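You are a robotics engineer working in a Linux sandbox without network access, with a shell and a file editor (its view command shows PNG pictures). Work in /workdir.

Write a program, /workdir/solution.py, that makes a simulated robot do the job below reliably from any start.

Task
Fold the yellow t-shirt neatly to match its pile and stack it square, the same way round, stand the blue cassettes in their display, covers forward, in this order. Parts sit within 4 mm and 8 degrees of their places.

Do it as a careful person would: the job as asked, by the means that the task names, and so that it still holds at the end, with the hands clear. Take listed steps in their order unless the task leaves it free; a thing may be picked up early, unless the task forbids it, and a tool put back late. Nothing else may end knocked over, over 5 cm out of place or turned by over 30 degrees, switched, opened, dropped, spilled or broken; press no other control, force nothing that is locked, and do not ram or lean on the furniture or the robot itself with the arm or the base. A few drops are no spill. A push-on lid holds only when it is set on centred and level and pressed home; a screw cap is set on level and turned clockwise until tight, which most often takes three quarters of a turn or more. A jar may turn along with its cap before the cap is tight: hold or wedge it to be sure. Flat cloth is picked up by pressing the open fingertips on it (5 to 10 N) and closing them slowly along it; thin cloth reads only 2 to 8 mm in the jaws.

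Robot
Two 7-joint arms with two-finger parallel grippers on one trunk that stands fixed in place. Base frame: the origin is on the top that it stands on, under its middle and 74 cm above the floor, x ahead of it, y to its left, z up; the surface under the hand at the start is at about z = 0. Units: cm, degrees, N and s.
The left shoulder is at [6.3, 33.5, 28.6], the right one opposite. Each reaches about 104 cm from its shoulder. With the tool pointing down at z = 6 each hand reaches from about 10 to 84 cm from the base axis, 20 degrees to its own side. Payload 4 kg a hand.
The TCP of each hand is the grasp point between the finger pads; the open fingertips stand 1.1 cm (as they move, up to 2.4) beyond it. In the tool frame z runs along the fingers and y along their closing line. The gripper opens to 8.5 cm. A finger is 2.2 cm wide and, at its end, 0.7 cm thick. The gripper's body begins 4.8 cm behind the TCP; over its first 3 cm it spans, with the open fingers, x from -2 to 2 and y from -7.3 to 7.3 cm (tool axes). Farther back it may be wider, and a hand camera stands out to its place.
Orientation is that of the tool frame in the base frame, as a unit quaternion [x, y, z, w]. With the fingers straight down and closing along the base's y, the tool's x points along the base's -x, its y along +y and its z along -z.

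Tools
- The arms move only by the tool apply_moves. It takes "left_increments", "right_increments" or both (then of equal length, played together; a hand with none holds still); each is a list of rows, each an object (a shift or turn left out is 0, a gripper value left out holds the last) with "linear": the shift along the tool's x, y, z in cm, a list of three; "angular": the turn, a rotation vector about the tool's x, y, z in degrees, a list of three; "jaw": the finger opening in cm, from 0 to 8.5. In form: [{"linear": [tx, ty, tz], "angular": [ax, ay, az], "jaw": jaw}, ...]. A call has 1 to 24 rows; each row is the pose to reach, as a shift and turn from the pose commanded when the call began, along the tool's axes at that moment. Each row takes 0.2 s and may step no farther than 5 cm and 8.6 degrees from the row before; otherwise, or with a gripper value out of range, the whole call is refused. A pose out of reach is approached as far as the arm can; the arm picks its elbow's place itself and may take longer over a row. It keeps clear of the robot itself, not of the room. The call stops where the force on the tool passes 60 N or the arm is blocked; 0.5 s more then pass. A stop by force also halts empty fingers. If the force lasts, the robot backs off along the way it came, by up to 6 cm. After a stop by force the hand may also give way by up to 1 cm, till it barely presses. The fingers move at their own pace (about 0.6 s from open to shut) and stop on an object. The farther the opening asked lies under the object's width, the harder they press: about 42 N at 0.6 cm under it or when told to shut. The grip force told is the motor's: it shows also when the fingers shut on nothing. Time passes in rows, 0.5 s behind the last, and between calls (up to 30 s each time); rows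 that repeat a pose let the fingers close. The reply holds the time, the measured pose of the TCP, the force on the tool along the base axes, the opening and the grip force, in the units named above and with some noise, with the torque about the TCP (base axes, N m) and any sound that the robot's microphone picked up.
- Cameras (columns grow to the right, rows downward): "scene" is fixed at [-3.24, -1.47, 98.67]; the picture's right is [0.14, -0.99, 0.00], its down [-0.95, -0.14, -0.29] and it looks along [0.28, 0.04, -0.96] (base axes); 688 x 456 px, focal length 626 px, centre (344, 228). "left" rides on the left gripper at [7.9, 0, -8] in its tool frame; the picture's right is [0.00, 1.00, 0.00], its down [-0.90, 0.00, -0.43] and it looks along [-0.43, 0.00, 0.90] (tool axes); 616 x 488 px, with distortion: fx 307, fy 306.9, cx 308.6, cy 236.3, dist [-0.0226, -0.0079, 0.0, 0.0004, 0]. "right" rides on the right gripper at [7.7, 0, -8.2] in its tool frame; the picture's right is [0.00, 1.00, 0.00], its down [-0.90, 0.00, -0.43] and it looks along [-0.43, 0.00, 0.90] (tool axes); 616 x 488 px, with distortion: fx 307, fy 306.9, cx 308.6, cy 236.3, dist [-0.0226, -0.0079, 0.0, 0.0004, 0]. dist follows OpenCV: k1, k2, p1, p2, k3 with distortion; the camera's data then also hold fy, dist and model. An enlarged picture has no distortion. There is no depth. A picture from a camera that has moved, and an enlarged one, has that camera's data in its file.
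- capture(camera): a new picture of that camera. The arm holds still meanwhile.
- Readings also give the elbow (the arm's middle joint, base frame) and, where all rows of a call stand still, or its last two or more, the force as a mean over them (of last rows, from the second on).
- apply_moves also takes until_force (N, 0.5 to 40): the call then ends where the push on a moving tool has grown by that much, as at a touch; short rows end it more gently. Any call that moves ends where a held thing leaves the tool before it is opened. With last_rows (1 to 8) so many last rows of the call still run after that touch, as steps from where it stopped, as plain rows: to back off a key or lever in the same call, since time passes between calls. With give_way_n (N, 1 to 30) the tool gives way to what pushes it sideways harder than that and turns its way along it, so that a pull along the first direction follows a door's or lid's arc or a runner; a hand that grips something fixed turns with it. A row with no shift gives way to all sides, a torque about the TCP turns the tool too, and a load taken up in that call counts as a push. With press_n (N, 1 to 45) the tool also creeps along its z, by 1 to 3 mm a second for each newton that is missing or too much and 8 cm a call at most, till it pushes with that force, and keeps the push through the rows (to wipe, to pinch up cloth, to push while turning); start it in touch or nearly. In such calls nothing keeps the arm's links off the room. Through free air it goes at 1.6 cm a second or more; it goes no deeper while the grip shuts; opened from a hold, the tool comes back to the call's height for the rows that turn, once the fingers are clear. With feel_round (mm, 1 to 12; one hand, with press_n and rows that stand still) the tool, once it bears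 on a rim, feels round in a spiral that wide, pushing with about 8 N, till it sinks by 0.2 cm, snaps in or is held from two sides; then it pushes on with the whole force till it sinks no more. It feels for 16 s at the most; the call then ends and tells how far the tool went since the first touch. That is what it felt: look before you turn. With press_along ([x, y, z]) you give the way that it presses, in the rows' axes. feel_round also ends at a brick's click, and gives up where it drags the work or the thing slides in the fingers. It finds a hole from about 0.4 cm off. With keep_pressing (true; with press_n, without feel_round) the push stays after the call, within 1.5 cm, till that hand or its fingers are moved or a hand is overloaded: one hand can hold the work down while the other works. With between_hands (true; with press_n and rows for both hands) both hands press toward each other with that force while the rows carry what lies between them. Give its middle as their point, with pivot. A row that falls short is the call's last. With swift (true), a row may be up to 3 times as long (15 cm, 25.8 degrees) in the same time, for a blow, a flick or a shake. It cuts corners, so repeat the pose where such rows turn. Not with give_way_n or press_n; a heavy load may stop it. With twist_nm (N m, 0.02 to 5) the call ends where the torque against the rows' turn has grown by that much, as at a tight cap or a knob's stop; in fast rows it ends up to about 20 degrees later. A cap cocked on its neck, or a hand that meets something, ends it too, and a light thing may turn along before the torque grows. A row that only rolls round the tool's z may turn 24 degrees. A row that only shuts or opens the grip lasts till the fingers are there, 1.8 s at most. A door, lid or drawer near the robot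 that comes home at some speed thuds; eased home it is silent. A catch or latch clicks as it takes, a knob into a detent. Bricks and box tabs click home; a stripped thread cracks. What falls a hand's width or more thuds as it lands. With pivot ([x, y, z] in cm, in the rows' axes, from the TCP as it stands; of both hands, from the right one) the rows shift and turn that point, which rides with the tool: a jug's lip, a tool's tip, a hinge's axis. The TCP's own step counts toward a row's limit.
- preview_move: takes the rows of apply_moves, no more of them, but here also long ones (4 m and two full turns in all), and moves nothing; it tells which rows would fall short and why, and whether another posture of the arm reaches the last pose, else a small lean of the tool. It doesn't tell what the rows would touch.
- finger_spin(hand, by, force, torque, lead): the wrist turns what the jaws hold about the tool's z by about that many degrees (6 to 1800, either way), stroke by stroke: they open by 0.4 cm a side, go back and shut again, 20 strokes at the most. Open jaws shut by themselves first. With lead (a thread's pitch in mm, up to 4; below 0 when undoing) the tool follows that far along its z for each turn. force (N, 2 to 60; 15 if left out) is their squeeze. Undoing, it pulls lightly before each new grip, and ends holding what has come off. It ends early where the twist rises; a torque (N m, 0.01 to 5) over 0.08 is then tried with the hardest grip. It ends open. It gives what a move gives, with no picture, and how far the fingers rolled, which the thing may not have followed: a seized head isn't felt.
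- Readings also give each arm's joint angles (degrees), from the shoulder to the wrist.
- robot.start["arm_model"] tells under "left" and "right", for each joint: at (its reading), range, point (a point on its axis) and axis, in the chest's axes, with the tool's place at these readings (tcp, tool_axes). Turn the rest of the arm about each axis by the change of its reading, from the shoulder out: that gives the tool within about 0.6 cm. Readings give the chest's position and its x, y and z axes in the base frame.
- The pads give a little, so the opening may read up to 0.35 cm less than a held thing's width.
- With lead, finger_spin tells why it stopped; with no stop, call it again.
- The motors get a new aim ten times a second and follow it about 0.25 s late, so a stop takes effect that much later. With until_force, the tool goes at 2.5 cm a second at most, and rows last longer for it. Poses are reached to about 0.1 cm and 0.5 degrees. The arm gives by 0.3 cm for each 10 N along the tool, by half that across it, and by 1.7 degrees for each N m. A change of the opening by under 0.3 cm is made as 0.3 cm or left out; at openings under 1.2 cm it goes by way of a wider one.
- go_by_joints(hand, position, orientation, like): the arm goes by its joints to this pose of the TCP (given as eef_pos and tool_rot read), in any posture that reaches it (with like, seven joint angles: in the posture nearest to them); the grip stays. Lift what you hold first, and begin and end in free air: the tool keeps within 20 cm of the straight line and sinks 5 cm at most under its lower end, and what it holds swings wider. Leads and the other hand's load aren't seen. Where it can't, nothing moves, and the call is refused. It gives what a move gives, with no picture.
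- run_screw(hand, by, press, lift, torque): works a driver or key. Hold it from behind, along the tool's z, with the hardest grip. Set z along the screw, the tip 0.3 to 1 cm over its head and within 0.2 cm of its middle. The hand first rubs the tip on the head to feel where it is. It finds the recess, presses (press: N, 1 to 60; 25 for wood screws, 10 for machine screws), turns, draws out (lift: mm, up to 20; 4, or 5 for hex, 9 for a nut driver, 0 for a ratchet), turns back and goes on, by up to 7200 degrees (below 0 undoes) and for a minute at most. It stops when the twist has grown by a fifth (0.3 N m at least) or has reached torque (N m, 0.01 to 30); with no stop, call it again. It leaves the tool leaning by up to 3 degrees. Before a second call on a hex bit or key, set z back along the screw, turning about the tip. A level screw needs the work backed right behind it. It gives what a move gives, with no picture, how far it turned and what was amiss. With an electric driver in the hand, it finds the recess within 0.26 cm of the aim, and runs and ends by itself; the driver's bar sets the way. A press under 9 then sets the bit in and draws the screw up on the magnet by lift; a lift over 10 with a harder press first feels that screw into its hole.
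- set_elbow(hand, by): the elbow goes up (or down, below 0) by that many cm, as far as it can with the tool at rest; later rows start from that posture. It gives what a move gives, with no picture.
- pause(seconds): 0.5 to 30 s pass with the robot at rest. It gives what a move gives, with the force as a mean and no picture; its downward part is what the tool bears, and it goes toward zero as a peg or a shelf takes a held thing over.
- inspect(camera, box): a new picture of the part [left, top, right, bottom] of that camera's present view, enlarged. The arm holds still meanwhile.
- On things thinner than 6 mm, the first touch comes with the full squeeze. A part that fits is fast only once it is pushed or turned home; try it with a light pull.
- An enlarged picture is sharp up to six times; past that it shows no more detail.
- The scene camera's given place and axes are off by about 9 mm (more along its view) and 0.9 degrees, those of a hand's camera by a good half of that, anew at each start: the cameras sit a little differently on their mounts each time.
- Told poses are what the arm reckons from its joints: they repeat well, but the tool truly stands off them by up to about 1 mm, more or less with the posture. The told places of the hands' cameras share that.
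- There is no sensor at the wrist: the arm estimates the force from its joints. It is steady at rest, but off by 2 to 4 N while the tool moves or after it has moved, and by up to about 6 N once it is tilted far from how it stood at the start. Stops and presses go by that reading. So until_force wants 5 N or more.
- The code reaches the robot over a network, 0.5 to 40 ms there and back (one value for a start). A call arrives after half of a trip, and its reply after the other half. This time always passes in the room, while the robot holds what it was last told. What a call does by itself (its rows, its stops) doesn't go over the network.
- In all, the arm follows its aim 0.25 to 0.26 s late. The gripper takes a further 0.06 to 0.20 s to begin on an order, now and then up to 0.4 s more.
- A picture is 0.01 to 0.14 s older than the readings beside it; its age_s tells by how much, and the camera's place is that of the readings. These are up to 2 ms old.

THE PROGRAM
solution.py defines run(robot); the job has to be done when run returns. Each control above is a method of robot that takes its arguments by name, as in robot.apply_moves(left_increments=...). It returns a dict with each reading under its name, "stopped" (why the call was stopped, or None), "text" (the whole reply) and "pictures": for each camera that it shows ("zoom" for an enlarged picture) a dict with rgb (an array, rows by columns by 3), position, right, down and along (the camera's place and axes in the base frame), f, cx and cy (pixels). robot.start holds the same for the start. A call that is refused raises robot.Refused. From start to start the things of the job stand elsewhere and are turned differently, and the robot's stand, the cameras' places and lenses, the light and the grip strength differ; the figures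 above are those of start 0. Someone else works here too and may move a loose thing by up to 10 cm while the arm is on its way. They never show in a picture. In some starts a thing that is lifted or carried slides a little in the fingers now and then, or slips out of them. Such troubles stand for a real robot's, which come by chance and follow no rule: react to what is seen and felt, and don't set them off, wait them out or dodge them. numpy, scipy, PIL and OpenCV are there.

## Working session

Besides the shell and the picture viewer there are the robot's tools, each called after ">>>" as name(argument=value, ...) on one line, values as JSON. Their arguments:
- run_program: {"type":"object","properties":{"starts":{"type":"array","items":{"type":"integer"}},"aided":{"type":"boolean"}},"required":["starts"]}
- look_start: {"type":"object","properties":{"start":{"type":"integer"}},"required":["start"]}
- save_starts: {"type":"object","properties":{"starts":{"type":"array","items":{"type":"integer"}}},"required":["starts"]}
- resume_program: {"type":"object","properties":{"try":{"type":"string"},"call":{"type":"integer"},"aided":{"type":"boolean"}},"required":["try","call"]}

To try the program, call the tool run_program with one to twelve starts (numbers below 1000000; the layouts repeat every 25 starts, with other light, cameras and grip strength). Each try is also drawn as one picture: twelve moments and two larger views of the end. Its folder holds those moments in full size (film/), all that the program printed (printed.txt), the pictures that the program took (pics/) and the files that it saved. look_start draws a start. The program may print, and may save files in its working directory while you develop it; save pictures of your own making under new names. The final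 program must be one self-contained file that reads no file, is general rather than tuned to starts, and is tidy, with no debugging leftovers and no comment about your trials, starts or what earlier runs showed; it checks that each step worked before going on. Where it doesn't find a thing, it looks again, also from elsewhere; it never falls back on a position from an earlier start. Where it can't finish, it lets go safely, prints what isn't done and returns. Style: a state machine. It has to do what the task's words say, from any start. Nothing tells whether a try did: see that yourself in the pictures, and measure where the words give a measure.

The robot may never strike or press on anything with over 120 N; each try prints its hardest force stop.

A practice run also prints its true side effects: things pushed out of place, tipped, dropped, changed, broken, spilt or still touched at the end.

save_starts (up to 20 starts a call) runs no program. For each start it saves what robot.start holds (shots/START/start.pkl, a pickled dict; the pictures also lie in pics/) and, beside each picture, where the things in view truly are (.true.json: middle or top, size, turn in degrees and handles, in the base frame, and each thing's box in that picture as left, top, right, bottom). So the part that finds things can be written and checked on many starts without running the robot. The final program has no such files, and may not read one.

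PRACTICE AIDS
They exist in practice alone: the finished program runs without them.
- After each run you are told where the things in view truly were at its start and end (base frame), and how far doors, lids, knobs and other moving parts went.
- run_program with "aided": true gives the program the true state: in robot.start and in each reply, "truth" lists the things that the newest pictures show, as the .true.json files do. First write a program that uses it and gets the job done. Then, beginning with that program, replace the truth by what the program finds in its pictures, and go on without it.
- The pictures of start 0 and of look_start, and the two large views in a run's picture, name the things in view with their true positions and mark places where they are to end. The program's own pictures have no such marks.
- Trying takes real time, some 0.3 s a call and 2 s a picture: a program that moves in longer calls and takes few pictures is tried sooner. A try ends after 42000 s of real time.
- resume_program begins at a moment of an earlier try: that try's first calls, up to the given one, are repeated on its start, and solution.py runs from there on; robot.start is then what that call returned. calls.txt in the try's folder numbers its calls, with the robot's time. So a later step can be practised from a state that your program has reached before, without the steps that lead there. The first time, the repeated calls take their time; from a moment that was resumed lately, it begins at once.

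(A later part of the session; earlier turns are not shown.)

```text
over | t | 72.3 | real 315 | l [19.9, -18.9, 11.2, -92.2, 0.3, 0.4] w1.72 | r [40.0, -52.0, 28.0, -30.0, 0.0, 0.1] w8.51 | 
   held [([19.9, -18.9, 10.5], 88.0, 1)]
down | t | 74.4 | real 328 | l [19.9, -18.8, 8.9, -92.2, 0.3, 0.4] w1.72 | r [40.0, -52.0, 28.0, -30.0, 0.0, 0.1] w8.51 | stopped in row 8 (left hand): the force on the tool changed by as much
cassette [38.9, -26.1, 4.4] 177.0 0
above | t | 81.0 | real 355 | l [38.9, -26.1, 11.2, -2.9, -0.1, 0.0] w3.4 | r [40.0, -52.0, 28.0, -30.0, 0.1, -0.0] w8.51 | 
grip | t | 83.9 | real 369 | l [38.9, -26.1, 5.2, -2.9, -0.0, -0.1] w1.72 | r [40.0, -52.0, 28.0, -30.0, 0.0, 0.1] w8.51 | 
over | t | 88.0 | real 387 | l [15.8, -18.8, 12.9, -91.9, -0.1, -0.1] w1.72 | r [40.0, -52.0, 28.0, -30.0, 0.0, 0.1] w8.51 | 
   held [([15.8, -18.8, 12.1], 88.0, 0)]
down | t | 90.3 | real 397 | l [15.8, -18.8, 10.5, -91.8, -0.0, -0.2] w1.68 | r [40.0, -52.0, 28.0, -30.0, 0.0, -0.0] w8.51 | stopped in row 9 (left hand): the force on the tool changed by as much

start 3: the program ran to its end; ended at 96 s after 63 calls; force stops 0; side effects: none; picture: runs/011_start3/film.png
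truly, at the start (base frame, cm): yellow kids t-shirt middle [28.7, 19.1, 3.2], its own corners (two of the hem, then the upper outer ends) [[36.6, 19.5, 0.1], [29.4, 18.6, 0.1], [23.8, 28.9, 0.1], [34.2, 11.4, 0.1]], the middle of its top edge [20.3, 21.3, 0.5], 20% lying open; stepped cassette stand middle [22.2, -21.4, 4.4], turned 95.0 degrees; blue album cassette middle [39.6, -26.6, 4.4], turned -176.0 degrees; blue album cassette middle [39.3, -22.2, 4.4], turned -174.0 degrees; blue album cassette middle [38.9, -17.9, 4.4], turned -175.0 degrees; blue album cassette middle [38.5, -13.5, 4.4], turned -176.0 degrees; white tape board middle [29.3, -20.9, 0.5], turned 95.0 degrees; pink polishing cloth middle [13.8, -53.6, 1.8], its own corners [[14.8, -64.8, 0.1], [13.1, -55.4, 0.1], [4.8, -47.8, 0.1], [23.6, -52.1, 0.1]], 32% lying open
truly, at the end (base frame, cm): yellow kids t-shirt middle [28.7, 19.1, 3.2], its own corners (two of the hem, then the upper outer ends) [[36.6, 19.5, 0.1], [29.4, 18.6, 0.1], [23.8, 28.9, 0.1], [34.2, 11.4, 0.1]], the middle of its top edge [20.3, 21.3, 0.5], 20% lying open; stepped cassette stand middle [22.2, -21.4, 4.4], turned 95.0 degrees; blue album cassette middle [15.9, -21.9, 9.8], turned 95.0 degrees; blue album cassette middle [20.1, -21.5, 8.2], turned 95.0 degrees; blue album cassette middle [24.3, -21.3, 6.6], turned 95.0 degrees; blue album cassette middle [28.4, -21.0, 5.8], turned 96.0 degrees; white tape board middle [29.3, -20.9, 0.5], turned 95.0 degrees; pink polishing cloth middle [13.8, -53.6, 1.8], its own corners [[14.8, -64.8, 0.1], [13.1, -55.4, 0.1], [4.8, -47.8, 0.1], [23.6, -52.1, 0.1]], 32% lying open
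, 4.4, -0.3, -0.6] w3.36 | r [40.0, -52.0, 28.0, -29.9, -0.1, 0.1] w8.51 | 
grip | t | 36.1 | real 135 | l [38.5, -13.7, 5.1, 4.2, -0.2, -0.5] w1.73 | r [40.0, -52.0, 28.0, -29.9, -0.2, 0.3] w8.51 | 
over | t | 40.8 | real 152 | l [28.5, -20.9, 8.0, -84.7, 0.0, -0.2] w1.66 | r [40.0, -52.0, 28.0, -29.9, -0.2, 0.3] w8.51 | 
   held [([28.5, -21.1, 7.3], 95.0, 1)]
down | t | 42.1 | real 158 | l [28.5, -20.9, 7.3, -84.7, 0.1, -0.1] w1.66 | r [40.0, -52.0, 28.0, -29.9, -0.1, 0.1] w8.51 | stopped in row 4 (left hand): the force on the tool changed by as much
cassette [38.9, -17.9, 4.4] -175.0 0
above | t | 49.8 | real 184 | l [39.0, -18.0, 11.2, 4.8, 0.0, -0.2] w3.46 | r [40.0, -52.0, 28.0, -29.9, -0.2, 0.3] w8.51 | 
grip | t | 53.1 | real 192 | l [38.9, -18.1, 5.0, 4.8, -0.1, -0.1] w1.73 | r [40.0, -52.0, 28.0, -29.9, -0.1, 0.1] w8.51 | 
over | t | 57.2 | real 210 | l [24.3, -21.3, 9.5, -85.0, -0.4, -0.3] w1.66 | r [40.0, -52.0, 28.0, -29.9, -0.1, 0.1] w8.51 | 
   held [([24.3, -21.3, 8.9], 95.0, 0)]
down | t | 59.5 | real 224 | l [24.3, -21.3, 7.2, -85.0, -0.4, -0.1] w1.66 | r [40.0, -52.0, 28.0, -29.9, -0.1, 0.1] w8.51 | stopped in row 9 (left hand): the force on the tool changed by as much
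cassette [39.3, -22.2, 4.4] -174.0 0
above | t | 66.5 | real 254 | l [39.3, -22.3, 11.1, 6.0, 0.1, -0.1] w3.46 | r [40.0, -52.0, 28.0, -29.9, -0.1, 0.1] w8.51 | 
grip | t | 69.0 | real 263 | l [39.3, -22.2, 5.1, 5.8, 0.4, -0.2] w1.66 | r [40.0, -52.0, 28.0, -29.9, -0.1, 0.1] w8.51 | 
over | t | 73.1 | real 287 | l [20.1, -21.6, 11.2, -85.1, 0.2, -0.2] w1.66 | r [40.0, -52.0, 28.0, -29.9, -0.1, 0.1] w8.51 | 
   held [([20.1, -21.5, 10.4], 95.0, 0)]
down | t | 75.2 | real 300 | l [20.1, -21.6, 8.9, -85.1, 0.1, -0.2] w1.66 | r [40.0, -52.0, 28.0, -29.9, -0.1, 0.1] w8.51 | stopped in row 8 (left hand): the force on the tool changed by as much
cassette [39.6, -26.6, 4.4] -176.0 0
above | t | 82.6 | real 324 | l [39.6, -26.7, 11.2, 3.6, 0.2, 0.1] w3.39 | r [40.0, -52.0, 28.0, -29.9, -0.2, 0.3] w8.51 | 
grip | t | 85.2 | real 333 | l [39.7, -26.7, 5.3, 4.0, 0.2, 0.1] w1.73 | r [40.0, -52.0, 28.0, -29.9, -0.1, 0.1] w8.51 | 
over | t | 89.3 | real 352 | l [16.0, -22.0, 13.0, -85.2, 0.1, 0.2] w1.73 | r [40.0, -52.0, 28.0, -29.9, -0.1, 0.1] w8.51 | 
   held [([16.0, -22.0, 12.1], 95.0, 0)]
down | t | 91.5 | real 364 | l [16.0, -22.0, 10.7, -85.1, 0.1, -0.1] w1.73 | r [40.0, -52.0, 28.0, -29.9, -0.1, 0.1] w8.51 | stopped in row 8 (left hand): the force on the tool changed by as much

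start 4: the program ran to its end; ended at 98 s after 63 calls; force stops 0; side effects: none; picture: runs/011_start4/film.png
truly, at the start (base frame, cm): yellow kids t-shirt middle [29.3, 20.9, 3.2], its own corners (two of the hem, then the upper outer ends) [[21.4, 20.5, 0.1], [28.6, 21.4, 0.1], [34.2, 11.1, 0.1], [23.8, 28.6, 0.1]], the middle of its top edge [37.7, 18.7, 0.5], 20% lying open; stepped cassette stand middle [24.0, -21.0, 4.4], turned 94.0 degrees; blue album cassette middle [41.4, -26.5, 4.4], turned -177.0 degrees; blue album cassette middle [41.1, -22.2, 4.4], turned -175.0 degrees; blue album cassette middle [40.8, -17.8, 4.4], turned -176.0 degrees; blue album cassette middle [40.6, -13.4, 4.4], turned -177.0 degrees; white tape board middle [31.2, -20.6, 0.5], turned 94.0 degrees
truly, at the end (base frame, cm): yellow kids t-shirt middle [29.3, 20.9, 3.2], its own corners (two of the hem, then the upper outer ends) [[21.4, 20.5, 0.1], [28.6, 21.4, 0.1], [34.2, 11.1, 0.1], [23.8, 28.6, 0.1]], the middle of its top edge [37.7, 18.7, 0.5], 20% lying open; stepped cassette stand middle [24.0, -21.0, 4.4], turned 94.0 degrees; blue album cassette middle [17.8, -21.4, 9.8], turned 94.0 degrees; blue album cassette middle [21.9, -21.2, 8.2], turned 94.0 degrees; blue album cassette middle [26.2, -20.9, 6.6], turned 94.0 degrees; blue album cassette middle [30.3, -20.5, 5.0], turned 94.0 degrees; white tape board middle [31.2, -20.6, 0.5], turned 94.0 degrees; pink polishing cloth middle [13.8, -53.6, 1.8], its own corners [[14.8, -64.8, 0.1], [13.1, -55.4, 0.1], [4.8, -47.8, 0.1], [23.6, -52.1, 0.1]], 32% lying open
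3.35 | r [40.0, -52.0, 28.0, -29.9, -0.2, -0.2] w8.53 | 
grip | t | 38.9 | real 179 | l [40.5, -13.4, 5.2, 3.2, -0.3, 0.1] w1.72 | r [40.0, -52.0, 28.0, -29.9, -0.2, -0.2] w8.53 | 
over | t | 43.0 | real 197 | l [30.2, -20.6, 7.9, -85.6, -0.0, 0.2] w1.72 | r [40.0, -52.0, 28.0, -29.9, -0.2, -0.2] w8.53 | 
   held [([30.3, -20.6, 7.1], 94.0, 0)]
down | t | 45.2 | real 207 | l [30.3, -20.5, 5.8, -85.6, -0.0, 0.2] w1.72 | r [40.0, -52.0, 28.0, -29.9, -0.2, -0.2] w8.53 | stopped in row 8 (left hand): the force on the tool changed by as much
cassette [40.8, -17.8, 4.4] -176.0 0
above | t | 52.1 | real 227 | l [40.7, -17.9, 11.2, 3.4, -0.3, -0.2] w3.44 | r [40.0, -52.0, 28.0, -29.9, -0.2, -0.2] w8.53 | 
grip | t | 55.9 | real 237 | l [40.8, -17.9, 5.0, 3.4, -0.3, -0.2] w1.72 | r [40.0, -52.0, 28.0, -29.9, -0.2, -0.2] w8.53 | 
over | t | 60.0 | real 258 | l [26.0, -20.9, 9.7, -86.1, -0.2, -0.3] w1.68 | r [40.0, -52.0, 28.0, -29.9, -0.2, -0.2] w8.53 | 
   held [([26.1, -20.9, 9.0], 94.0, 1)]
down | t | 62.3 | real 268 | l [26.1, -20.9, 7.2, -86.0, -0.1, -0.2] w1.68 | r [40.0, -52.0, 28.0, -29.9, -0.2, -0.2] w8.53 | stopped in row 9 (left hand): the force on the tool changed by as much
cassette [41.1, -22.2, 4.4] -175.0 0
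above | t | 69.7 | real 294 | l [41.2, -22.3, 11.1, 4.9, -0.1, 0.2] w3.44 | r [40.0, -52.0, 28.0, -29.9, -0.2, -0.2] w8.53 | 
grip | t | 72.4 | real 305 | l [41.1, -22.2, 5.0, 4.9, -0.0, 0.3] w1.68 | r [40.0, -52.0, 28.0, -29.9, -0.2, -0.2] w8.53 | 
over | t | 76.6 | real 329 | l [21.9, -21.2, 11.3, -86.1, -0.2, -0.0] w1.68 | r [40.0, -52.0, 28.0, -29.9, -0.2, -0.2] w8.53 | 
   held [([22.0, -21.2, 10.6], 94.0, 0)]
down | t | 78.8 | real 344 | l [21.9, -21.2, 8.8, -86.0, -0.2, 0.1] w1.68 | r [40.0, -52.0, 28.0, -29.9, -0.2, -0.2] w8.53 | stopped in row 9 (left hand): the force on the tool changed by as much
cassette [41.4, -26.5, 4.4] -177.0 0
above | t | 85.4 | real 372 | l [41.4, -26.4, 11.3, 2.7, -0.1, -0.0] w3.44 | r [40.0, -52.0, 28.0, -29.9, -0.2, -0.2] w8.53 | 
grip | t | 88.6 | real 386 | l [41.4, -26.5, 5.2, 2.7, 0.1, -0.1] w1.68 | r [40.0, -52.0, 28.0, -29.9, -0.2, -0.2] w8.53 | 
over | t | 92.6 | real 404 | l [17.7, -21.4, 13.0, -86.0, 0.2, -0.1] w1.68 | r [40.0, -52.0, 28.0, -29.9, -0.2, -0.2] w8.53 | 
   held [([17.8, -21.3, 11.7], 94.0, 0)]
down | t | 94.6 | real 415 | l [17.7, -21.4, 11.0, -86.0, 0.3, 0.0] w1.68 | r [40.0, -52.0, 28.0, -29.9, -0.2, -0.2] w8.53 | stopped in row 7 (left hand): the force on the tool changed by as much

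start 5: the program ran to its end; ended at 96 s after 63 calls; force stops 0; side effects: none; picture: runs/011_start5/film.png
truly, at the start (base frame, cm): yellow kids t-shirt middle [29.3, 20.9, 3.2], its own corners (two of the hem, then the upper outer ends) [[21.4, 20.5, 0.1], [28.6, 21.4, 0.1], [34.2, 11.1, 0.1], [23.8, 28.6, 0.1]], the middle of its top edge [37.7, 18.7, 0.5], 20% lying open; stepped cassette stand middle [22.4, -20.0, 4.4], turned 89.0 degrees; blue album cassette middle [39.3, -26.8, 4.4], turned 178.0 degrees; blue album cassette middle [39.4, -22.4, 4.4], turned -180.0 degrees; blue album cassette middle [39.5, -18.0, 4.4], turned 179.0 degrees; blue album cassette middle [39.5, -13.6, 4.4], turned 178.0 degrees; white tape board middle [29.6, -20.1, 0.5], turned 89.0 degrees
truly, at the end (base frame, cm): yellow kids t-shirt middle [29.3, 20.9, 3.2], its own corners (two of the hem, then the upper outer ends) [[21.4, 20.5, 0.1], [28.6, 21.4, 0.1], [34.2, 11.1, 0.1], [23.8, 28.6, 0.1]], the middle of its top edge [37.7, 18.7, 0.5], 20% lying open; stepped cassette stand middle [22.4, -20.0, 4.4], turned 89.0 degrees; blue album cassette middle [16.1, -20.0, 9.8], turned 89.0 degrees; blue album cassette middle [20.3, -19.9, 8.2], turned 89.0 degrees; blue album cassette middle [24.5, -20.0, 6.6], turned 89.0 degrees; blue album cassette middle [28.8, -20.3, 5.8], turned 89.0 degrees; white tape board middle [29.6, -20.1, 0.5], turned 89.0 degrees; pink polishing cloth middle [13.8, -53.6, 1.8], its own corners [[14.8, -64.8, 0.1], [13.1, -55.4, 0.1], [4.8, -47.8, 0.1], [23.6, -52.1, 0.1]], 32% lying open
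9.6, -13.6, 11.2, -1.9, -0.2, -0.2] w3.36 | r [40.0, -52.0, 28.0, -30.3, 0.1, 0.2] w8.52 | 
grip | t | 36.0 | real 167 | l [39.5, -13.6, 5.2, -1.8, -0.1, -0.3] w1.68 | r [40.0, -52.0, 28.0, -30.3, 0.1, 0.2] w8.52 | 
over | t | 40.0 | real 187 | l [28.7, -20.2, 8.1, -90.6, -0.2, 0.0] w1.68 | r [40.0, -52.0, 28.0, -30.3, 0.1, 0.2] w8.52 | 
   held [([28.7, -20.2, 7.3], 89.0, 0)]
down | t | 41.5 | real 194 | l [28.8, -20.2, 7.3, -90.6, -0.2, -0.3] w1.68 | r [40.0, -52.0, 28.0, -30.3, 0.1, 0.2] w8.52 | stopped in row 4 (left hand): the force on the tool changed by as much
cassette [39.5, -18.0, 4.4] 179.0 0
above | t | 48.2 | real 215 | l [39.6, -18.0, 11.2, -1.1, 0.0, 0.2] w3.44 | r [40.0, -52.0, 28.0, -30.3, 0.1, 0.2] w8.52 | 
grip | t | 51.2 | real 225 | l [39.5, -18.0, 5.2, -1.1, 0.0, 0.3] w1.72 | r [40.0, -52.0, 28.0, -30.3, 0.1, 0.2] w8.52 | 
over | t | 55.3 | real 241 | l [24.5, -19.9, 9.6, -91.1, 0.0, 0.2] w1.72 | r [40.0, -52.0, 28.0, -30.3, 0.1, 0.2] w8.52 | 
   held [([24.4, -20.0, 8.9], 89.0, 0)]
down | t | 57.6 | real 253 | l [24.5, -20.1, 7.3, -91.1, 0.1, 0.1] w1.72 | r [40.0, -52.0, 28.0, -30.3, 0.1, 0.2] w8.52 | stopped in row 8 (left hand): the force on the tool changed by as much
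cassette [39.4, -22.4, 4.4] -180.0 0
above | t | 65.0 | real 276 | l [39.3, -22.4, 11.2, -0.2, -0.1, 0.3] w3.44 | r [40.0, -52.0, 28.0, -30.3, 0.1, 0.2] w8.52 | 
grip | t | 68.9 | real 292 | l [39.4, -22.3, 5.1, -0.2, -0.1, 0.3] w1.68 | r [40.0, -52.0, 28.0, -30.3, 0.1, 0.2] w8.52 | 
over | t | 73.1 | real 316 | l [20.3, -19.9, 11.4, -91.1, 0.0, 0.0] w1.68 | r [40.0, -52.0, 28.0, -30.3, 0.1, 0.2] w8.52 | 
   held [([20.3, -19.9, 10.6], 89.0, 1)]
down | t | 75.4 | real 331 | l [20.3, -19.9, 8.9, -91.1, -0.2, 0.0] w1.68 | r [40.0, -52.0, 28.0, -30.3, 0.1, 0.2] w8.52 | stopped in row 9 (left hand): the force on the tool changed by as much
cassette [39.3, -26.8, 4.4] 178.0 0
above | t | 82.3 | real 364 | l [39.3, -26.7, 11.0, -1.8, -0.2, 0.5] w3.44 | r [40.0, -52.0, 28.0, -30.3, 0.2, 0.2] w8.52 | 
grip | t | 85.5 | real 378 | l [39.3, -26.7, 5.1, -1.8, -0.1, 0.2] w1.68 | r [40.0, -52.0, 28.0, -30.3, 0.1, 0.2] w8.52 | 
over | t | 89.6 | real 395 | l [16.1, -19.9, 12.9, -91.0, 0.2, 0.1] w1.68 | r [40.0, -52.0, 28.0, -30.3, 0.1, 0.2] w8.52 | 
   held [([16.0, -19.9, 12.2], 89.0, 0)]
down | t | 92.0 | real 406 | l [16.1, -19.9, 10.5, -91.0, 0.2, 0.1] w1.68 | r [40.0, -52.0, 28.0, -30.3, 0.1, 0.2] w8.52 | stopped in row 9 (left hand): the force on the tool changed by as much

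start 6: the program ran to its end; ended at 95 s after 64 calls; force stops 0; side effects: none; picture: runs/011_start6/film.png
truly, at the start (base frame, cm): yellow kids t-shirt middle [28.7, 19.1, 3.2], its own corners (two of the hem, then the upper outer ends) [[36.6, 19.5, 0.1], [29.4, 18.6, 0.1], [23.8, 28.9, 0.1], [34.2, 11.4, 0.1]], the middle of its top edge [20.3, 21.3, 0.5], 20% lying open; stepped cassette stand middle [23.8, -19.0, 4.4], turned 91.0 degrees; blue album cassette middle [40.9, -25.4, 4.4], turned 180.0 degrees; blue album cassette middle [40.8, -21.0, 4.4], turned -178.0 degrees; blue album cassette middle [40.7, -16.6, 4.4], turned -179.0 degrees; blue album cassette middle [40.6, -12.2, 4.4], turned 180.0 degrees; white tape board middle [31.0, -18.9, 0.5], turned 91.0 degrees
truly, at the end (base frame, cm): yellow kids t-shirt middle [28.7, 19.1, 3.2], its own corners (two of the hem, then the upper outer ends) [[36.6, 19.5, 0.1], [29.4, 18.6, 0.1], [23.8, 28.9, 0.1], [34.2, 11.4, 0.1]], the middle of its top edge [20.3, 21.3, 0.5], 20% lying open; stepped cassette stand middle [23.8, -19.1, 4.4], turned 91.0 degrees; blue album cassette middle [40.9, -25.4, 4.4], turned 180.0 degrees; blue album cassette middle [17.5, -19.1, 9.8], turned 91.0 degrees; blue album cassette middle [21.6, -19.0, 9.0], turned 92.0 degrees; blue album cassette middle [30.0, -19.1, 5.0], turned 91.0 degrees; white tape board middle [31.0, -18.9, 0.5], turned 91.0 degrees; pink polishing cloth middle [13.8, -53.6, 1.8], its own corners [[14.8, -64.8, 0.1], [13.1, -55.4, 0.1], [4.9, -47.8, 0.1], [23.6, -52.1, 0.1]], 32% lying open
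.0, -0.1, -0.2] w8.52 | 
grip | t | 34.9 | real 133 | l [40.6, -12.2, 5.1, 0.3, -0.5, 0.1] w1.68 | r [40.0, -52.0, 28.0, -30.0, -0.1, -0.2] w8.52 | 
over | t | 39.0 | real 148 | l [30.1, -18.9, 7.9, -88.5, -0.2, 0.1] w1.68 | r [40.0, -52.1, 28.0, -30.0, -0.1, -0.2] w8.52 | 
   held [([30.1, -18.9, 7.2], 91.0, 1)]
down | t | 41.2 | real 157 | l [30.1, -18.9, 5.7, -88.5, -0.2, 0.1] w1.68 | r [40.0, -52.0, 28.0, -30.0, -0.1, -0.2] w8.52 | stopped in row 8 (left hand): the force on the tool changed by as much
cassette [40.7, -16.6, 4.4] -179.0 0
above | t | 48.2 | real 178 | l [40.7, -16.7, 11.2, 0.8, 0.1, -0.3] w3.43 | r [40.0, -52.0, 28.0, -30.0, -0.1, -0.2] w8.52 | 
grip | t | 51.9 | real 189 | l [40.7, -16.7, 5.1, 0.8, 0.1, -0.5] w1.68 | r [40.0, -52.0, 28.0, -30.0, -0.1, -0.2] w8.52 | 
over | t | 53.0 | real 194 | l [40.1, -11.7, 14.0, -4.0, 0.1, -0.2] w1.2 | r [40.0, -52.0, 28.0, -30.0, -0.1, -0.2] w8.52 | stopped in row 4 (left hand): the held thing left the tool; the comman
   held []
down | t | 60.8 | real 222 | l [30.3, -16.7, 8.6, -64.3, -0.1, 0.1] w1.25 | r [40.0, -52.0, 28.0, -30.0, -0.1, -0.2] w8.52 | stopped in row 10 (left hand): the force on the tool changed by as muc
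cassette [41.1, -15.2, 4.4] -179.0 0
above | t | 66.6 | real 250 | l [41.2, -15.3, 10.9, 0.1, 0.0, 0.0] w3.43 | r [40.0, -52.0, 28.0, -30.0, 0.1, -0.3] w8.52 | 
grip | t | 69.5 | real 264 | l [41.2, -15.2, 5.0, 0.2, 0.2, 0.0] w1.68 | r [40.0, -52.0, 28.0, -30.0, -0.1, -0.2] w8.52 | 
over | t | 73.6 | real 287 | l [21.8, -19.0, 11.0, -89.7, 0.0, -0.0] w1.68 | r [40.0, -52.0, 28.0, -30.0, -0.1, -0.2] w8.52 | 
   held [([21.8, -18.8, 10.4], 91.0, 0)]
down | t | 74.9 | real 296 | l [21.8, -19.0, 10.4, -89.5, -0.1, -0.1] w1.68 | r [40.0, -52.0, 28.0, -30.0, -0.1, -0.2] w8.52 | stopped in row 4 (left hand): the force on the tool changed by as much
cassette [40.8, -21.0, 4.4] -178.0 0
above | t | 82.0 | real 320 | l [40.8, -21.0, 11.2, 1.8, 0.1, -0.1] w3.43 | r [40.0, -52.0, 28.0, -30.0, -0.1, -0.2] w8.52 | 
grip | t | 84.9 | real 331 | l [40.8, -21.0, 5.2, 1.8, 0.1, 0.0] w1.68 | r [40.0, -52.0, 28.0, -30.0, -0.1, -0.2] w8.52 | 
over | t | 89.1 | real 348 | l [17.4, -19.2, 12.9, -89.1, 0.2, -0.2] w1.68 | r [40.0, -52.1, 28.0, -30.0, -0.1, -0.2] w8.52 | 
   held [([17.5, -19.1, 12.0], 91.0, 0)]
down | t | 91.2 | real 356 | l [17.5, -19.1, 10.7, -89.0, 0.2, 0.0] w1.68 | r [40.0, -52.0, 28.0, -30.0, -0.1, -0.2] w8.52 | stopped in row 8 (left hand): the force on the tool changed by as much

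start 7: the program ran to its end; ended at 95 s after 64 calls; force stops 0; side effects: none; picture: runs/011_start7/film.png
truly, at the start (base frame, cm): yellow kids t-shirt middle [28.7, 19.1, 3.2], its own corners (two of the hem, then the upper outer ends) [[36.6, 19.5, 0.1], [29.4, 18.6, 0.1], [23.8, 28.9, 0.1], [34.2, 11.4, 0.1]], the middle of its top edge [20.3, 21.3, 0.5], 20% lying open; stepped cassette stand middle [22.2, -20.0, 4.4], turned 98.0 degrees; blue album cassette middle [39.9, -24.2, 4.4], turned -173.0 degrees; blue album cassette middle [39.3, -19.8, 4.4], turned -171.0 degrees; blue album cassette middle [38.7, -15.5, 4.4], turned -172.0 degrees; blue album cassette middle [38.1, -11.1, 4.4], turned -173.0 degrees; white tape board middle [29.3, -19.0, 0.5], turned 98.0 degrees
truly, at the end (base frame, cm): yellow kids t-shirt middle [28.7, 19.1, 3.2], its own corners (two of the hem, then the upper outer ends) [[36.6, 19.5, 0.1], [29.4, 18.6, 0.1], [23.8, 28.9, 0.1], [34.2, 11.4, 0.1]], the middle of its top edge [20.3, 21.3, 0.5], 20% lying open; stepped cassette stand middle [20.8, -20.1, 4.4], turned 97.0 degrees; blue album cassette middle [40.7, -27.5, 1.6], turned -168.0 degrees; blue album cassette middle [18.8, -20.3, 8.2], turned 97.0 degrees; blue album cassette middle [23.0, -19.8, 6.6], turned 97.0 degrees; blue album cassette middle [27.2, -19.3, 5.0], turned 97.0 degrees; white tape board middle [29.3, -19.0, 0.5], turned 98.0 degrees; pink polishing cloth middle [13.8, -53.6, 1.8], its own corners [[14.8, -64.8, 0.1], [13.1, -55.4, 0.1], [4.8, -47.8, 0.1], [23.6, -52.1, 0.1]], 32% lying open
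0, -51.9, 28.0, -29.9, 0.1, 0.2] w8.52 | 
grip | t | 35.3 | real 137 | l [38.2, -11.2, 5.2, 7.3, -0.2, -0.2] w1.72 | r [40.0, -51.9, 28.0, -29.9, -0.1, 0.3] w8.52 | 
over | t | 39.4 | real 152 | l [28.6, -19.2, 7.9, -81.7, 0.0, -0.3] w1.72 | r [40.0, -51.9, 28.0, -29.9, -0.1, 0.3] w8.52 | 
   held [([28.5, -19.1, 7.2], 98.0, 0)]
down | t | 41.4 | real 162 | l [28.5, -19.2, 5.8, -81.7, 0.0, -0.2] w1.72 | r [40.0, -51.9, 28.0, -29.9, -0.1, 0.3] w8.52 | stopped in row 8 (left hand): the force on the tool changed by as much
cassette [38.7, -15.5, 4.4] -172.0 0
above | t | 47.5 | real 185 | l [38.6, -15.6, 11.1, 7.6, -0.1, 0.2] w3.43 | r [40.0, -51.9, 28.0, -29.9, 0.1, 0.2] w8.52 | 
grip | t | 49.7 | real 190 | l [38.7, -15.5, 5.1, 7.7, -0.0, 0.2] w1.68 | r [40.0, -51.9, 28.0, -29.9, -0.1, 0.3] w8.52 | 
over | t | 53.8 | real 207 | l [24.3, -19.7, 9.6, -82.1, 0.0, -0.0] w1.68 | r [40.0, -51.9, 28.0, -29.9, -0.1, 0.3] w8.52 | 
   held [([24.3, -19.6, 8.9], 98.0, 0)]
down | t | 55.9 | real 217 | l [24.3, -19.7, 7.3, -82.0, -0.1, 0.1] w1.68 | r [40.0, -51.9, 28.0, -29.9, -0.1, 0.3] w8.52 | stopped in row 8 (left hand): the force on the tool changed by as much
cassette [39.3, -19.8, 4.4] -171.0 0
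above | t | 62.5 | real 241 | l [39.3, -19.8, 11.3, 8.8, 0.1, 0.1] w3.43 | r [40.0, -51.9, 28.0, -29.9, -0.1, 0.3] w8.52 | 
grip | t | 65.7 | real 255 | l [39.3, -19.9, 5.2, 8.8, 0.1, 0.1] w1.68 | r [40.0, -51.9, 28.0, -29.9, -0.1, 0.3] w8.52 | 
over | t | 70.0 | real 279 | l [20.1, -20.3, 11.3, -82.1, -0.1, -0.2] w1.68 | r [40.0, -51.9, 28.0, -29.9, -0.1, 0.3] w8.52 | 
   held [([20.1, -20.3, 10.4], 98.0, 0)]
down | t | 71.8 | real 289 | l [20.1, -20.3, 9.6, -82.1, -0.1, -0.2] w1.68 | r [40.0, -51.9, 28.0, -29.9, -0.1, 0.3] w8.52 | stopped in row 6 (left hand): the force on the tool changed by as much
cassette [39.9, -24.2, 4.4] -173.0 0
above | t | 78.0 | real 312 | l [39.9, -24.2, 11.1, 7.0, -0.0, 0.5] w3.43 | r [40.0, -51.9, 28.0, -29.9, 0.1, 0.2] w8.52 | 
grip | t | 80.3 | real 319 | l [39.9, -24.2, 5.1, 7.0, 0.1, 0.5] w1.68 | r [40.0, -51.9, 28.0, -29.9, -0.1, 0.3] w8.52 | 
over | t | 81.4 | real 323 | l [38.8, -18.9, 14.3, 2.4, 0.1, 0.1] w1.24 | r [40.0, -51.9, 28.0, -29.9, -0.1, 0.3] w8.52 | stopped in row 4 (left hand): the held thing left the tool; the comman
   held []
down | t | 92.0 | real 354 | l [21.5, -20.4, 10.3, -62.8, 0.3, -0.2] w1.24 | r [40.0, -51.9, 28.0, -29.9, -0.1, 0.3] w8.52 | stopped in row 23 (left hand): the force on the tool changed by as muc

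start 8: the program ran to its end; ended at 91 s after 63 calls; force stops 0; side effects: none; picture: runs/011_start8/film.png
truly, at the start (base frame, cm): yellow kids t-shirt middle [29.3, 20.9, 3.2], its own corners (two of the hem, then the upper outer ends) [[21.4, 20.5, 0.1], [28.6, 21.4, 0.1], [34.2, 11.1, 0.1], [23.8, 28.6, 0.1]], the middle of its top edge [37.7, 18.7, 0.5], 20% lying open; stepped cassette stand middle [20.3, -18.9, 4.4], turned 87.0 degrees; blue album cassette middle [36.9, -26.4, 4.4], turned 176.0 degrees; blue album cassette middle [37.1, -22.0, 4.4], turned 178.0 degrees; blue album cassette middle [37.4, -17.6, 4.4], turned 177.0 degrees; blue album cassette middle [37.6, -13.2, 4.4], turned 176.0 degrees; white tape board middle [27.5, -19.3, 0.5], turned 87.0 degrees; pink polishing cloth middle [13.8, -53.6, 1.8], its own corners [[14.8, -64.8, 0.1], [13.1, -55.4, 0.1], [4.8, -47.8, 0.1], [23.6, -52.1, 0.1]], 32% lying open
truly, at the end (base frame, cm): yellow kids t-shirt middle [29.3, 20.9, 3.2], its own corners (two of the hem, then the upper outer ends) [[21.4, 20.5, 0.1], [28.6, 21.4, 0.1], [34.2, 11.1, 0.1], [23.8, 28.6, 0.1]], the middle of its top edge [37.7, 18.7, 0.5], 20% lying open; stepped cassette stand middle [20.3, -19.0, 4.4], turned 87.0 degrees; blue album cassette middle [14.1, -18.6, 9.8], turned 87.0 degrees; blue album cassette middle [18.2, -18.9, 8.2], turned 87.0 degrees; blue album cassette middle [22.4, -19.1, 6.6], turned 87.0 degrees; blue album cassette middle [26.6, -19.3, 5.0], turned 87.0 degrees; white tape board middle [27.5, -19.3, 0.5], turned 87.0 degrees; pink polishing cloth middle [13.8, -53.6, 1.8], its own corners [[14.8, -64.8, 0.1], [13.1, -55.4, 0.1], [4.8, -47.8, 0.1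], [23.6, -52.1, 0.1]], 32% lying open
 -13.3, 11.2, -3.9, -0.2, 0.0] w3.44 | r [40.0, -52.0, 28.0, -29.8, 0.3, 0.1] w8.53 | 
grip | t | 34.4 | real 115 | l [37.5, -13.3, 5.1, -3.9, -0.2, 0.0] w1.68 | r [40.0, -52.0, 28.0, -29.8, 0.1, 0.1] w8.53 | 
over | t | 38.5 | real 132 | l [26.5, -19.4, 7.9, -93.1, -0.2, -0.3] w1.68 | r [40.0, -52.0, 28.0, -29.8, 0.1, 0.1] w8.53 | 
   held [([26.5, -19.4, 7.2], 87.0, 1)]
down | t | 40.8 | real 141 | l [26.6, -19.3, 5.7, -93.0, -0.1, -0.1] w1.68 | r [40.0, -52.0, 28.0, -29.8, 0.1, 0.1] w8.53 | stopped in row 9 (left hand): the force on the tool changed by as much
cassette [37.4, -17.6, 4.4] 177.0 0
above | t | 47.0 | real 159 | l [37.4, -17.6, 11.1, -2.9, -0.2, 0.1] w3.44 | r [40.0, -52.0, 28.0, -29.8, 0.3, 0.1] w8.53 | 
grip | t | 49.5 | real 167 | l [37.4, -17.6, 5.1, -2.9, 0.0, -0.0] w1.68 | r [40.0, -52.0, 28.0, -29.8, 0.1, 0.1] w8.53 | 
over | t | 53.5 | real 188 | l [22.4, -19.1, 9.6, -92.9, -0.2, 0.0] w1.68 | r [40.0, -52.0, 28.0, -29.8, 0.1, 0.1] w8.53 | 
   held [([22.4, -19.0, 8.9], 87.0, 0)]
down | t | 55.6 | real 201 | l [22.4, -19.2, 7.4, -92.8, -0.2, 0.0] w1.68 | r [40.0, -52.0, 28.0, -29.8, 0.1, 0.1] w8.53 | stopped in row 8 (left hand): the force on the tool changed by as much
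cassette [37.1, -22.0, 4.4] 178.0 0
above | t | 62.0 | real 230 | l [37.1, -22.0, 11.1, -2.4, -0.1, 0.2] w3.44 | r [40.0, -52.0, 28.0, -29.8, 0.3, 0.1] w8.53 | 
grip | t | 64.5 | real 239 | l [37.0, -22.0, 5.1, -2.4, 0.1, -0.0] w1.68 | r [40.0, -52.0, 28.0, -29.8, 0.1, 0.1] w8.53 | 
over | t | 68.6 | real 262 | l [18.1, -18.9, 11.2, -93.2, 0.1, -0.1] w1.68 | r [40.0, -52.0, 28.0, -29.8, 0.1, 0.1] w8.53 | 
   held [([18.2, -18.9, 10.5], 87.0, 0)]
down | t | 70.8 | real 272 | l [18.2, -18.9, 9.0, -93.1, 0.1, -0.2] w1.68 | r [40.0, -52.0, 28.0, -29.8, 0.1, 0.1] w8.53 | stopped in row 8 (left hand): the force on the tool changed by as much
cassette [36.9, -26.4, 4.4] 176.0 0
above | t | 78.0 | real 296 | l [37.0, -26.4, 11.2, -4.2, -0.1, 0.1] w3.44 | r [40.0, -52.0, 28.0, -29.8, 0.1, 0.1] w8.53 | 
grip | t | 81.2 | real 306 | l [36.9, -26.5, 5.1, -4.2, -0.1, 0.1] w1.72 | r [40.0, -52.0, 28.0, -29.8, 0.1, 0.1] w8.53 | 
over | t | 85.3 | real 323 | l [14.0, -18.7, 12.9, -93.0, -0.2, 0.3] w1.68 | r [40.0, -52.0, 28.0, -29.8, 0.1, 0.1] w8.53 | 
   held [([14.1, -18.6, 12.2], 87.0, 0)]
down | t | 87.5 | real 333 | l [14.0, -18.7, 10.5, -93.0, 0.0, 0.0] w1.68 | r [40.0, -52.0, 28.0, -29.8, 0.1, 0.1] w8.53 | stopped in row 8 (left hand): the force on the tool changed by as much

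start 9: the program ran to its end; ended at 93 s after 63 calls; force stops 0; side effects: none; picture: runs/011_start9/film.png
truly, at the start (base frame, cm): yellow kids t-shirt middle [29.3, 20.9, 3.2], its own corners (two of the hem, then the upper outer ends) [[21.4, 20.5, 0.1], [28.6, 21.4, 0.1], [34.2, 11.1, 0.1], [23.8, 28.6, 0.1]], the middle of its top edge [37.7, 18.7, 0.5], 20% lying open; stepped cassette stand middle [22.0, -20.1, 4.4], turned 89.0 degrees; blue album cassette middle [38.9, -27.0, 4.4], turned 178.0 degrees; blue album cassette middle [39.0, -22.6, 4.4], turned -180.0 degrees; blue album cassette middle [39.1, -18.2, 4.4], turned 179.0 degrees; blue album cassette middle [39.1, -13.8, 4.4], turned 178.0 degrees; white tape board middle [29.2, -20.2, 0.5], turned 89.0 degrees; pink polishing cloth middle [13.8, -53.6, 1.8], its own corners [[14.8, -64.8, 0.1], [13.1, -55.4, 0.1], [4.8, -47.8, 0.1], [23.6, -52.1, 0.1]], 32% lying open
truly, at the end (base frame, cm): yellow kids t-shirt middle [29.3, 20.9, 3.2], its own corners (two of the hem, then the upper outer ends) [[21.4, 20.5, 0.1], [28.6, 21.4, 0.1], [34.2, 11.1, 0.1], [23.8, 28.6, 0.1]], the middle of its top edge [37.7, 18.7, 0.5], 20% lying open; stepped cassette stand middle [22.0, -20.1, 4.4], turned 89.0 degrees; blue album cassette middle [15.7, -20.0, 9.8], turned 89.0 degrees; blue album cassette middle [20.0, -20.1, 8.2], turned 89.0 degrees; blue album cassette middle [24.1, -20.2, 6.6], turned 89.0 degrees; blue album cassette middle [28.3, -20.2, 5.0], turned 89.0 degrees; white tape board middle [29.2, -20.2, 0.5], turned 89.0 degrees; pink polishing cloth middle [13.8, -53.6, 1.8], its own corners [[14.8, -64.8, 0.1], [13.1, -55.4, 0.1], [4.8, -47.8,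 0.1], [23.6, -52.1, 0.1]], 32% lying open
2, -13.8, 11.0, -1.8, -0.1, 0.2] w3.37 | r [40.0, -52.0, 28.0, -30.0, 0.1, 0.1] w8.51 | 
grip | t | 36.3 | real 142 | l [39.2, -13.7, 5.1, -1.9, 0.0, 0.2] w1.67 | r [40.0, -52.1, 28.0, -30.0, 0.1, 0.1] w8.51 | 
over | t | 40.4 | real 155 | l [28.4, -20.2, 7.9, -90.8, 0.1, -0.1] w1.67 | r [40.0, -52.1, 28.0, -30.0, 0.1, 0.1] w8.51 | 
   held [([28.4, -20.2, 7.1], 89.0, 0)]
down | t | 42.6 | real 165 | l [28.4, -20.2, 5.7, -90.8, 0.1, 0.1] w1.67 | r [40.0, -52.1, 28.0, -30.0, 0.1, 0.1] w8.51 | stopped in row 8 (left hand): the force on the tool changed by as much
cassette [39.1, -18.2, 4.4] 179.0 0
above | t | 49.0 | real 185 | l [39.1, -18.2, 11.1, -1.0, -0.3, 0.3] w3.44 | r [40.0, -52.0, 28.0, -30.0, 0.1, 0.1] w8.51 | 
grip | t | 51.5 | real 192 | l [39.1, -18.2, 5.0, -1.0, -0.1, 0.2] w1.67 | r [40.0, -52.1, 28.0, -30.0, 0.1, 0.1] w8.51 | 
over | t | 55.6 | real 207 | l [24.0, -20.0, 9.5, -91.1, -0.5, 0.0] w1.67 | r [40.0, -52.1, 28.0, -30.0, 0.1, 0.1] w8.51 | 
   held [([24.0, -20.1, 8.6], 89.0, 0)]
down | t | 57.8 | real 219 | l [24.2, -20.2, 7.5, -91.1, 0.2, -0.0] w1.67 | r [40.0, -52.1, 28.0, -30.0, 0.1, 0.1] w8.51 | stopped in row 8 (left hand): the force on the tool changed by as much
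cassette [39.0, -22.6, 4.4] -180.0 0
above | t | 64.6 | real 247 | l [38.9, -22.6, 11.0, 0.1, -0.5, 0.3] w3.44 | r [40.0, -52.0, 28.0, -30.0, 0.1, 0.1] w8.51 | 
grip | t | 67.0 | real 258 | l [38.9, -22.5, 5.0, 0.1, -0.3, 0.3] w1.67 | r [40.0, -52.1, 28.0, -30.0, 0.1, 0.1] w8.51 | 
over | t | 71.3 | real 280 | l [19.8, -20.1, 11.3, -91.0, -0.1, -0.1] w1.67 | r [40.0, -52.1, 28.0, -30.0, 0.1, 0.1] w8.51 | 
   held [([19.8, -20.1, 10.7], 89.0, 1)]
down | t | 72.8 | real 291 | l [19.9, -20.1, 10.4, -91.0, -0.1, -0.1] w1.67 | r [40.0, -52.1, 28.0, -30.0, 0.1, 0.1] w8.51 | stopped in row 4 (left hand): the force on the tool changed by as much
cassette [38.9, -27.0, 4.4] 178.0 0
above | t | 79.4 | real 318 | l [38.9, -27.0, 11.1, -1.8, 0.0, 0.5] w3.44 | r [40.0, -52.0, 28.0, -30.0, 0.1, 0.1] w8.51 | 
grip | t | 81.9 | real 325 | l [38.8, -27.0, 5.1, -1.9, -0.1, 0.0] w1.67 | r [40.0, -52.1, 28.0, -30.0, 0.1, 0.1] w8.51 | 
over | t | 86.0 | real 345 | l [15.7, -20.0, 12.9, -90.6, -0.5, 0.2] w1.67 | r [40.0, -52.1, 28.0, -30.0, 0.1, 0.1] w8.51 | 
   held [([15.6, -20.0, 12.3], 89.0, 1)]
down | t | 88.3 | real 356 | l [15.7, -20.0, 10.4, -90.8, -0.4, 0.2] w1.67 | r [40.0, -52.1, 28.0, -30.0, 0.1, 0.1] w8.51 | stopped in row 9 (left hand): the force on the tool changed by as much

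start 10: the program ran to its end; ended at 94 s after 63 calls; force stops 0; side effects: none; picture: runs/011_start10/film.png
truly, at the start (base frame, cm): yellow kids t-shirt middle [28.7, 19.1, 3.2], its own corners (two of the hem, then the upper outer ends) [[36.6, 19.5, 0.1], [29.4, 18.6, 0.1], [23.8, 28.9, 0.1], [34.2, 11.4, 0.1]], the middle of its top edge [20.3, 21.3, 0.5], 20% lying open; stepped cassette stand middle [23.3, -19.5, 4.4], turned 92.0 degrees; blue album cassette middle [40.5, -25.5, 4.4], turned -179.0 degrees; blue album cassette middle [40.3, -21.1, 4.4], turned -177.0 degrees; blue album cassette middle [40.2, -16.7, 4.4], turned -178.0 degrees; blue album cassette middle [40.0, -12.3, 4.4], turned -179.0 degrees; white tape board middle [30.5, -19.2, 0.5], turned 92.0 degrees
truly, at the end (base frame, cm): yellow kids t-shirt middle [28.7, 19.1, 3.2], its own corners (two of the hem, then the upper outer ends) [[36.6, 19.5, 0.1], [29.4, 18.6, 0.1], [23.8, 28.9, 0.1], [34.2, 11.4, 0.1]], the middle of its top edge [20.3, 21.3, 0.5], 20% lying open; stepped cassette stand middle [23.3, -19.5, 4.4], turned 92.0 degrees; blue album cassette middle [17.0, -19.7, 9.8], turned 92.0 degrees; blue album cassette middle [21.2, -19.7, 9.0], turned 92.0 degrees; blue album cassette middle [25.4, -19.3, 6.6], turned 92.0 degrees; blue album cassette middle [29.6, -19.3, 5.0], turned 92.0 degrees; white tape board middle [30.5, -19.2, 0.5], turned 92.0 degrees; pink polishing cloth middle [13.8, -53.6, 1.8], its own corners [[14.8, -64.8, 0.1], [13.1, -55.4, 0.1], [4.9, -47.8, 0.1], [23.6, -52.1, 0.1]], 32% lying open
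, 11.1, 1.1, -0.0, 0.3] w3.36 | r [40.0, -52.0, 28.0, -30.1, 0.2, -0.2] w8.52 | 
grip | t | 36.6 | real 169 | l [40.1, -12.3, 5.1, 1.3, -0.0, 0.3] w1.68 | r [40.0, -52.0, 28.0, -30.1, 0.2, -0.2] w8.52 | 
over | t | 40.7 | real 186 | l [29.7, -19.3, 7.8, -87.9, 0.2, 0.0] w1.68 | r [40.0, -52.1, 28.0, -30.1, 0.2, -0.2] w8.52 | 
   held [([29.7, -19.3, 7.2], 92.0, 0)]
down | t | 42.9 | real 197 | l [29.7, -19.3, 5.7, -87.8, 0.1, 0.1] w1.68 | r [40.0, -52.0, 28.0, -30.1, 0.2, -0.2] w8.52 | stopped in row 8 (left hand): the force on the tool changed by as much
cassette [40.2, -16.7, 4.4] -178.0 0
above | t | 49.0 | real 219 | l [40.3, -16.7, 11.1, 2.2, -0.2, 0.1] w3.45 | r [40.0, -52.0, 28.0, -30.1, 0.3, -0.2] w8.52 | 
grip | t | 51.6 | real 226 | l [40.3, -16.7, 5.1, 2.2, 0.0, 0.0] w1.68 | r [40.0, -52.0, 28.0, -30.1, 0.2, -0.2] w8.52 | 
over | t | 55.7 | real 242 | l [25.4, -19.4, 9.5, -87.7, -0.1, -0.1] w1.68 | r [40.0, -52.0, 28.0, -30.1, 0.2, -0.2] w8.52 | 
   held [([25.4, -19.4, 8.8], 92.0, 0)]
down | t | 57.9 | real 254 | l [25.5, -19.4, 7.3, -87.7, -0.1, -0.1] w1.68 | r [40.0, -52.0, 28.0, -30.1, 0.2, -0.2] w8.52 | stopped in row 8 (left hand): the force on the tool changed by as much
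cassette [40.3, -21.1, 4.4] -177.0 0
above | t | 64.2 | real 273 | l [40.3, -21.2, 11.1, 2.7, -0.2, 0.2] w3.45 | r [40.0, -52.0, 28.0, -30.1, 0.2, -0.3] w8.52 | 
grip | t | 67.3 | real 286 | l [40.2, -21.3, 5.1, 2.6, -0.0, 0.1] w1.68 | r [40.0, -52.0, 28.0, -30.1, 0.2, -0.2] w8.52 | 
over | t | 71.5 | real 307 | l [21.2, -19.7, 11.3, -88.2, 0.1, 0.1] w1.68 | r [40.0, -52.0, 28.0, -30.1, 0.2, -0.2] w8.52 | 
   held [([21.2, -19.8, 10.6], 92.0, 1)]
down | t | 73.0 | real 316 | l [21.2, -19.7, 10.4, -88.4, 0.0, -0.5] w1.68 | r [40.0, -52.0, 28.0, -30.1, 0.2, -0.2] w8.52 | stopped in row 5 (left hand): the force on the tool changed by as much
cassette [40.5, -25.5, 4.4] -179.0 0
above | t | 80.8 | real 352 | l [40.5, -25.4, 11.1, 0.9, 0.2, 0.7] w3.45 | r [40.0, -52.0, 28.0, -30.1, 0.2, -0.2] w8.52 | 
grip | t | 84.5 | real 368 | l [40.5, -25.3, 5.0, 0.9, 0.2, 0.7] w1.68 | r [40.0, -52.0, 28.0, -30.1, 0.2, -0.2] w8.52 | 
over | t | 88.5 | real 386 | l [16.9, -19.7, 13.0, -87.7, -0.0, 0.5] w1.68 | r [40.0, -52.0, 28.0, -30.1, 0.2, -0.2] w8.52 | 
   held [([16.9, -19.7, 12.3], 92.0, 1)]
down | t | 90.9 | real 398 | l [17.1, -19.7, 10.4, -87.7, 0.1, 0.2] w1.68 | r [40.0, -52.0, 28.0, -30.1, 0.2, -0.2] w8.52 | stopped in row 9 (left hand): the force on the tool changed by as much

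start 11: the program ran to its end; ended at 93 s after 63 calls; force stops 0; side effects: none; picture: runs/011_start11/film.png
truly, at the start (base frame, cm): yellow kids t-shirt middle [29.3, 20.9, 3.2], its own corners (two of the hem, then the upper outer ends) [[21.4, 20.5, 0.1], [28.6, 21.4, 0.1], [34.2, 11.1, 0.1], [23.8, 28.6, 0.1]], the middle of its top edge [37.7, 18.7, 0.5], 20% lying open; stepped cassette stand middle [24.7, -20.7, 4.4], turned 96.0 degrees; blue album cassette middle [42.3, -25.4, 4.4], turned -175.0 degrees; blue album cassette middle [41.9, -21.0, 4.4], turned -173.0 degrees; blue album cassette middle [41.4, -16.7, 4.4], turned -174.0 degrees; blue album cassette middle [40.9, -12.3, 4.4], turned -175.0 degrees; white tape board middle [31.9, -19.9, 0.5], turned 96.0 degrees
truly, at the end (base frame, cm): yellow kids t-shirt middle [29.3, 20.9, 3.2], its own corners (two of the hem, then the upper outer ends) [[21.4, 20.5, 0.1], [28.6, 21.4, 0.1], [34.2, 11.1, 0.1], [23.8, 28.6, 0.1]], the middle of its top edge [37.7, 18.7, 0.5], 20% lying open; stepped cassette stand middle [24.7, -20.7, 4.4], turned 96.0 degrees; blue album cassette middle [18.4, -21.4, 9.8], turned 96.0 degrees; blue album cassette middle [22.6, -20.9, 8.2], turned 96.0 degrees; blue album cassette middle [26.7, -20.5, 6.6], turned 96.0 degrees; blue album cassette middle [31.0, -20.2, 5.0], turned 96.0 degrees; white tape board middle [31.9, -19.9, 0.5], turned 96.0 degrees; pink polishing cloth middle [13.8, -53.6, 1.8], its own corners [[14.8, -64.8, 0.1], [13.1, -55.4, 0.1], [4.8, -47.8, 0.1], [23.6, -52.1, 0.1]], 32% lying open
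 4.8, -0.1, 0.2] w3.37 | r [40.0, -52.0, 28.0, -30.2, -0.1, 0.0] w8.51 | 
grip | t | 38.2 | real 173 | l [40.8, -12.3, 5.1, 4.8, -0.1, 0.2] w1.73 | r [40.0, -52.0, 28.0, -30.2, -0.1, 0.0] w8.51 | 
over | t | 42.2 | real 191 | l [30.9, -20.1, 7.9, -83.9, -0.1, -0.1] w1.73 | r [40.0, -52.0, 28.0, -30.2, -0.1, 0.0] w8.51 | 
   held [([30.9, -20.2, 7.2], 96.0, 0)]
down | t | 44.3 | real 199 | l [31.0, -20.1, 5.7, -83.9, -0.2, -0.0] w1.73 | r [40.0, -52.0, 28.0, -30.2, -0.1, 0.0] w8.51 | stopped in row 8 (left hand): the force on the tool changed by as much
cassette [41.4, -16.7, 4.4] -174.0 0
above | t | 50.5 | real 219 | l [41.3, -16.8, 11.1, 6.0, -0.5, 0.2] w3.44 | r [40.0, -52.0, 28.0, -30.2, 0.0, -0.0] w8.51 | 
grip | t | 53.0 | real 229 | l [41.3, -16.7, 5.2, 5.8, -0.2, 0.2] w1.73 | r [40.0, -52.0, 28.0, -30.2, -0.1, 0.0] w8.51 | 
over | t | 57.1 | real 249 | l [26.7, -20.4, 9.6, -84.0, -0.0, 0.2] w1.73 | r [40.0, -52.0, 28.0, -30.2, -0.1, 0.0] w8.51 | 
   held [([26.7, -20.5, 8.8], 96.0, 0)]
down | t | 59.2 | real 257 | l [26.7, -20.4, 7.3, -83.8, -0.0, 0.2] w1.73 | r [40.0, -52.0, 28.0, -30.2, -0.1, 0.0] w8.51 | stopped in row 8 (left hand): the force on the tool changed by as much
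cassette [41.9, -21.0, 4.4] -173.0 0
above | t | 65.6 | real 275 | l [41.9, -21.1, 11.1, 6.8, -0.2, -0.0] w3.44 | r [40.0, -52.0, 28.0, -30.2, 0.0, -0.0] w8.51 | 
grip | t | 68.1 | real 285 | l [41.9, -21.1, 5.1, 6.8, -0.1, -0.1] w1.73 | r [40.0, -52.0, 28.0, -30.2, -0.1, 0.0] w8.51 | 
over | t | 72.2 | real 307 | l [22.6, -20.9, 11.3, -84.3, -0.1, -0.3] w1.67 | r [40.0, -52.0, 28.0, -30.2, -0.1, 0.0] w8.51 | 
   held [([22.6, -20.9, 10.2], 96.0, 1)]
down | t | 74.4 | real 321 | l [22.6, -20.9, 9.2, -84.2, -0.2, -0.0] w1.67 | r [40.0, -52.0, 28.0, -30.2, -0.1, 0.0] w8.51 | stopped in row 8 (left hand): the force on the tool changed by as much
cassette [42.3, -25.4, 4.4] -175.0 0
above | t | 80.8 | real 350 | l [42.3, -25.4, 11.1, 4.9, -0.0, 0.1] w3.44 | r [40.0, -52.0, 28.0, -30.2, 0.0, -0.0] w8.51 | 
grip | t | 83.3 | real 361 | l [42.3, -25.4, 5.2, 4.9, 0.1, 0.0] w1.73 | r [40.0, -52.0, 28.0, -30.2, -0.1, 0.0] w8.51 | 
over | t | 87.5 | real 381 | l [18.4, -21.3, 12.9, -83.8, 0.1, 0.1] w1.73 | r [40.0, -52.0, 28.0, -30.2, -0.1, 0.0] w8.51 | 
   held [([18.4, -21.3, 12.2], 96.0, 0)]
down | t | 89.7 | real 393 | l [18.4, -21.3, 10.6, -83.8, 0.2, 0.0] w1.73 | r [40.0, -52.0, 28.0, -30.2, -0.1, 0.0] w8.51 | stopped in row 9 (left hand): the force on the tool changed by as much
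```

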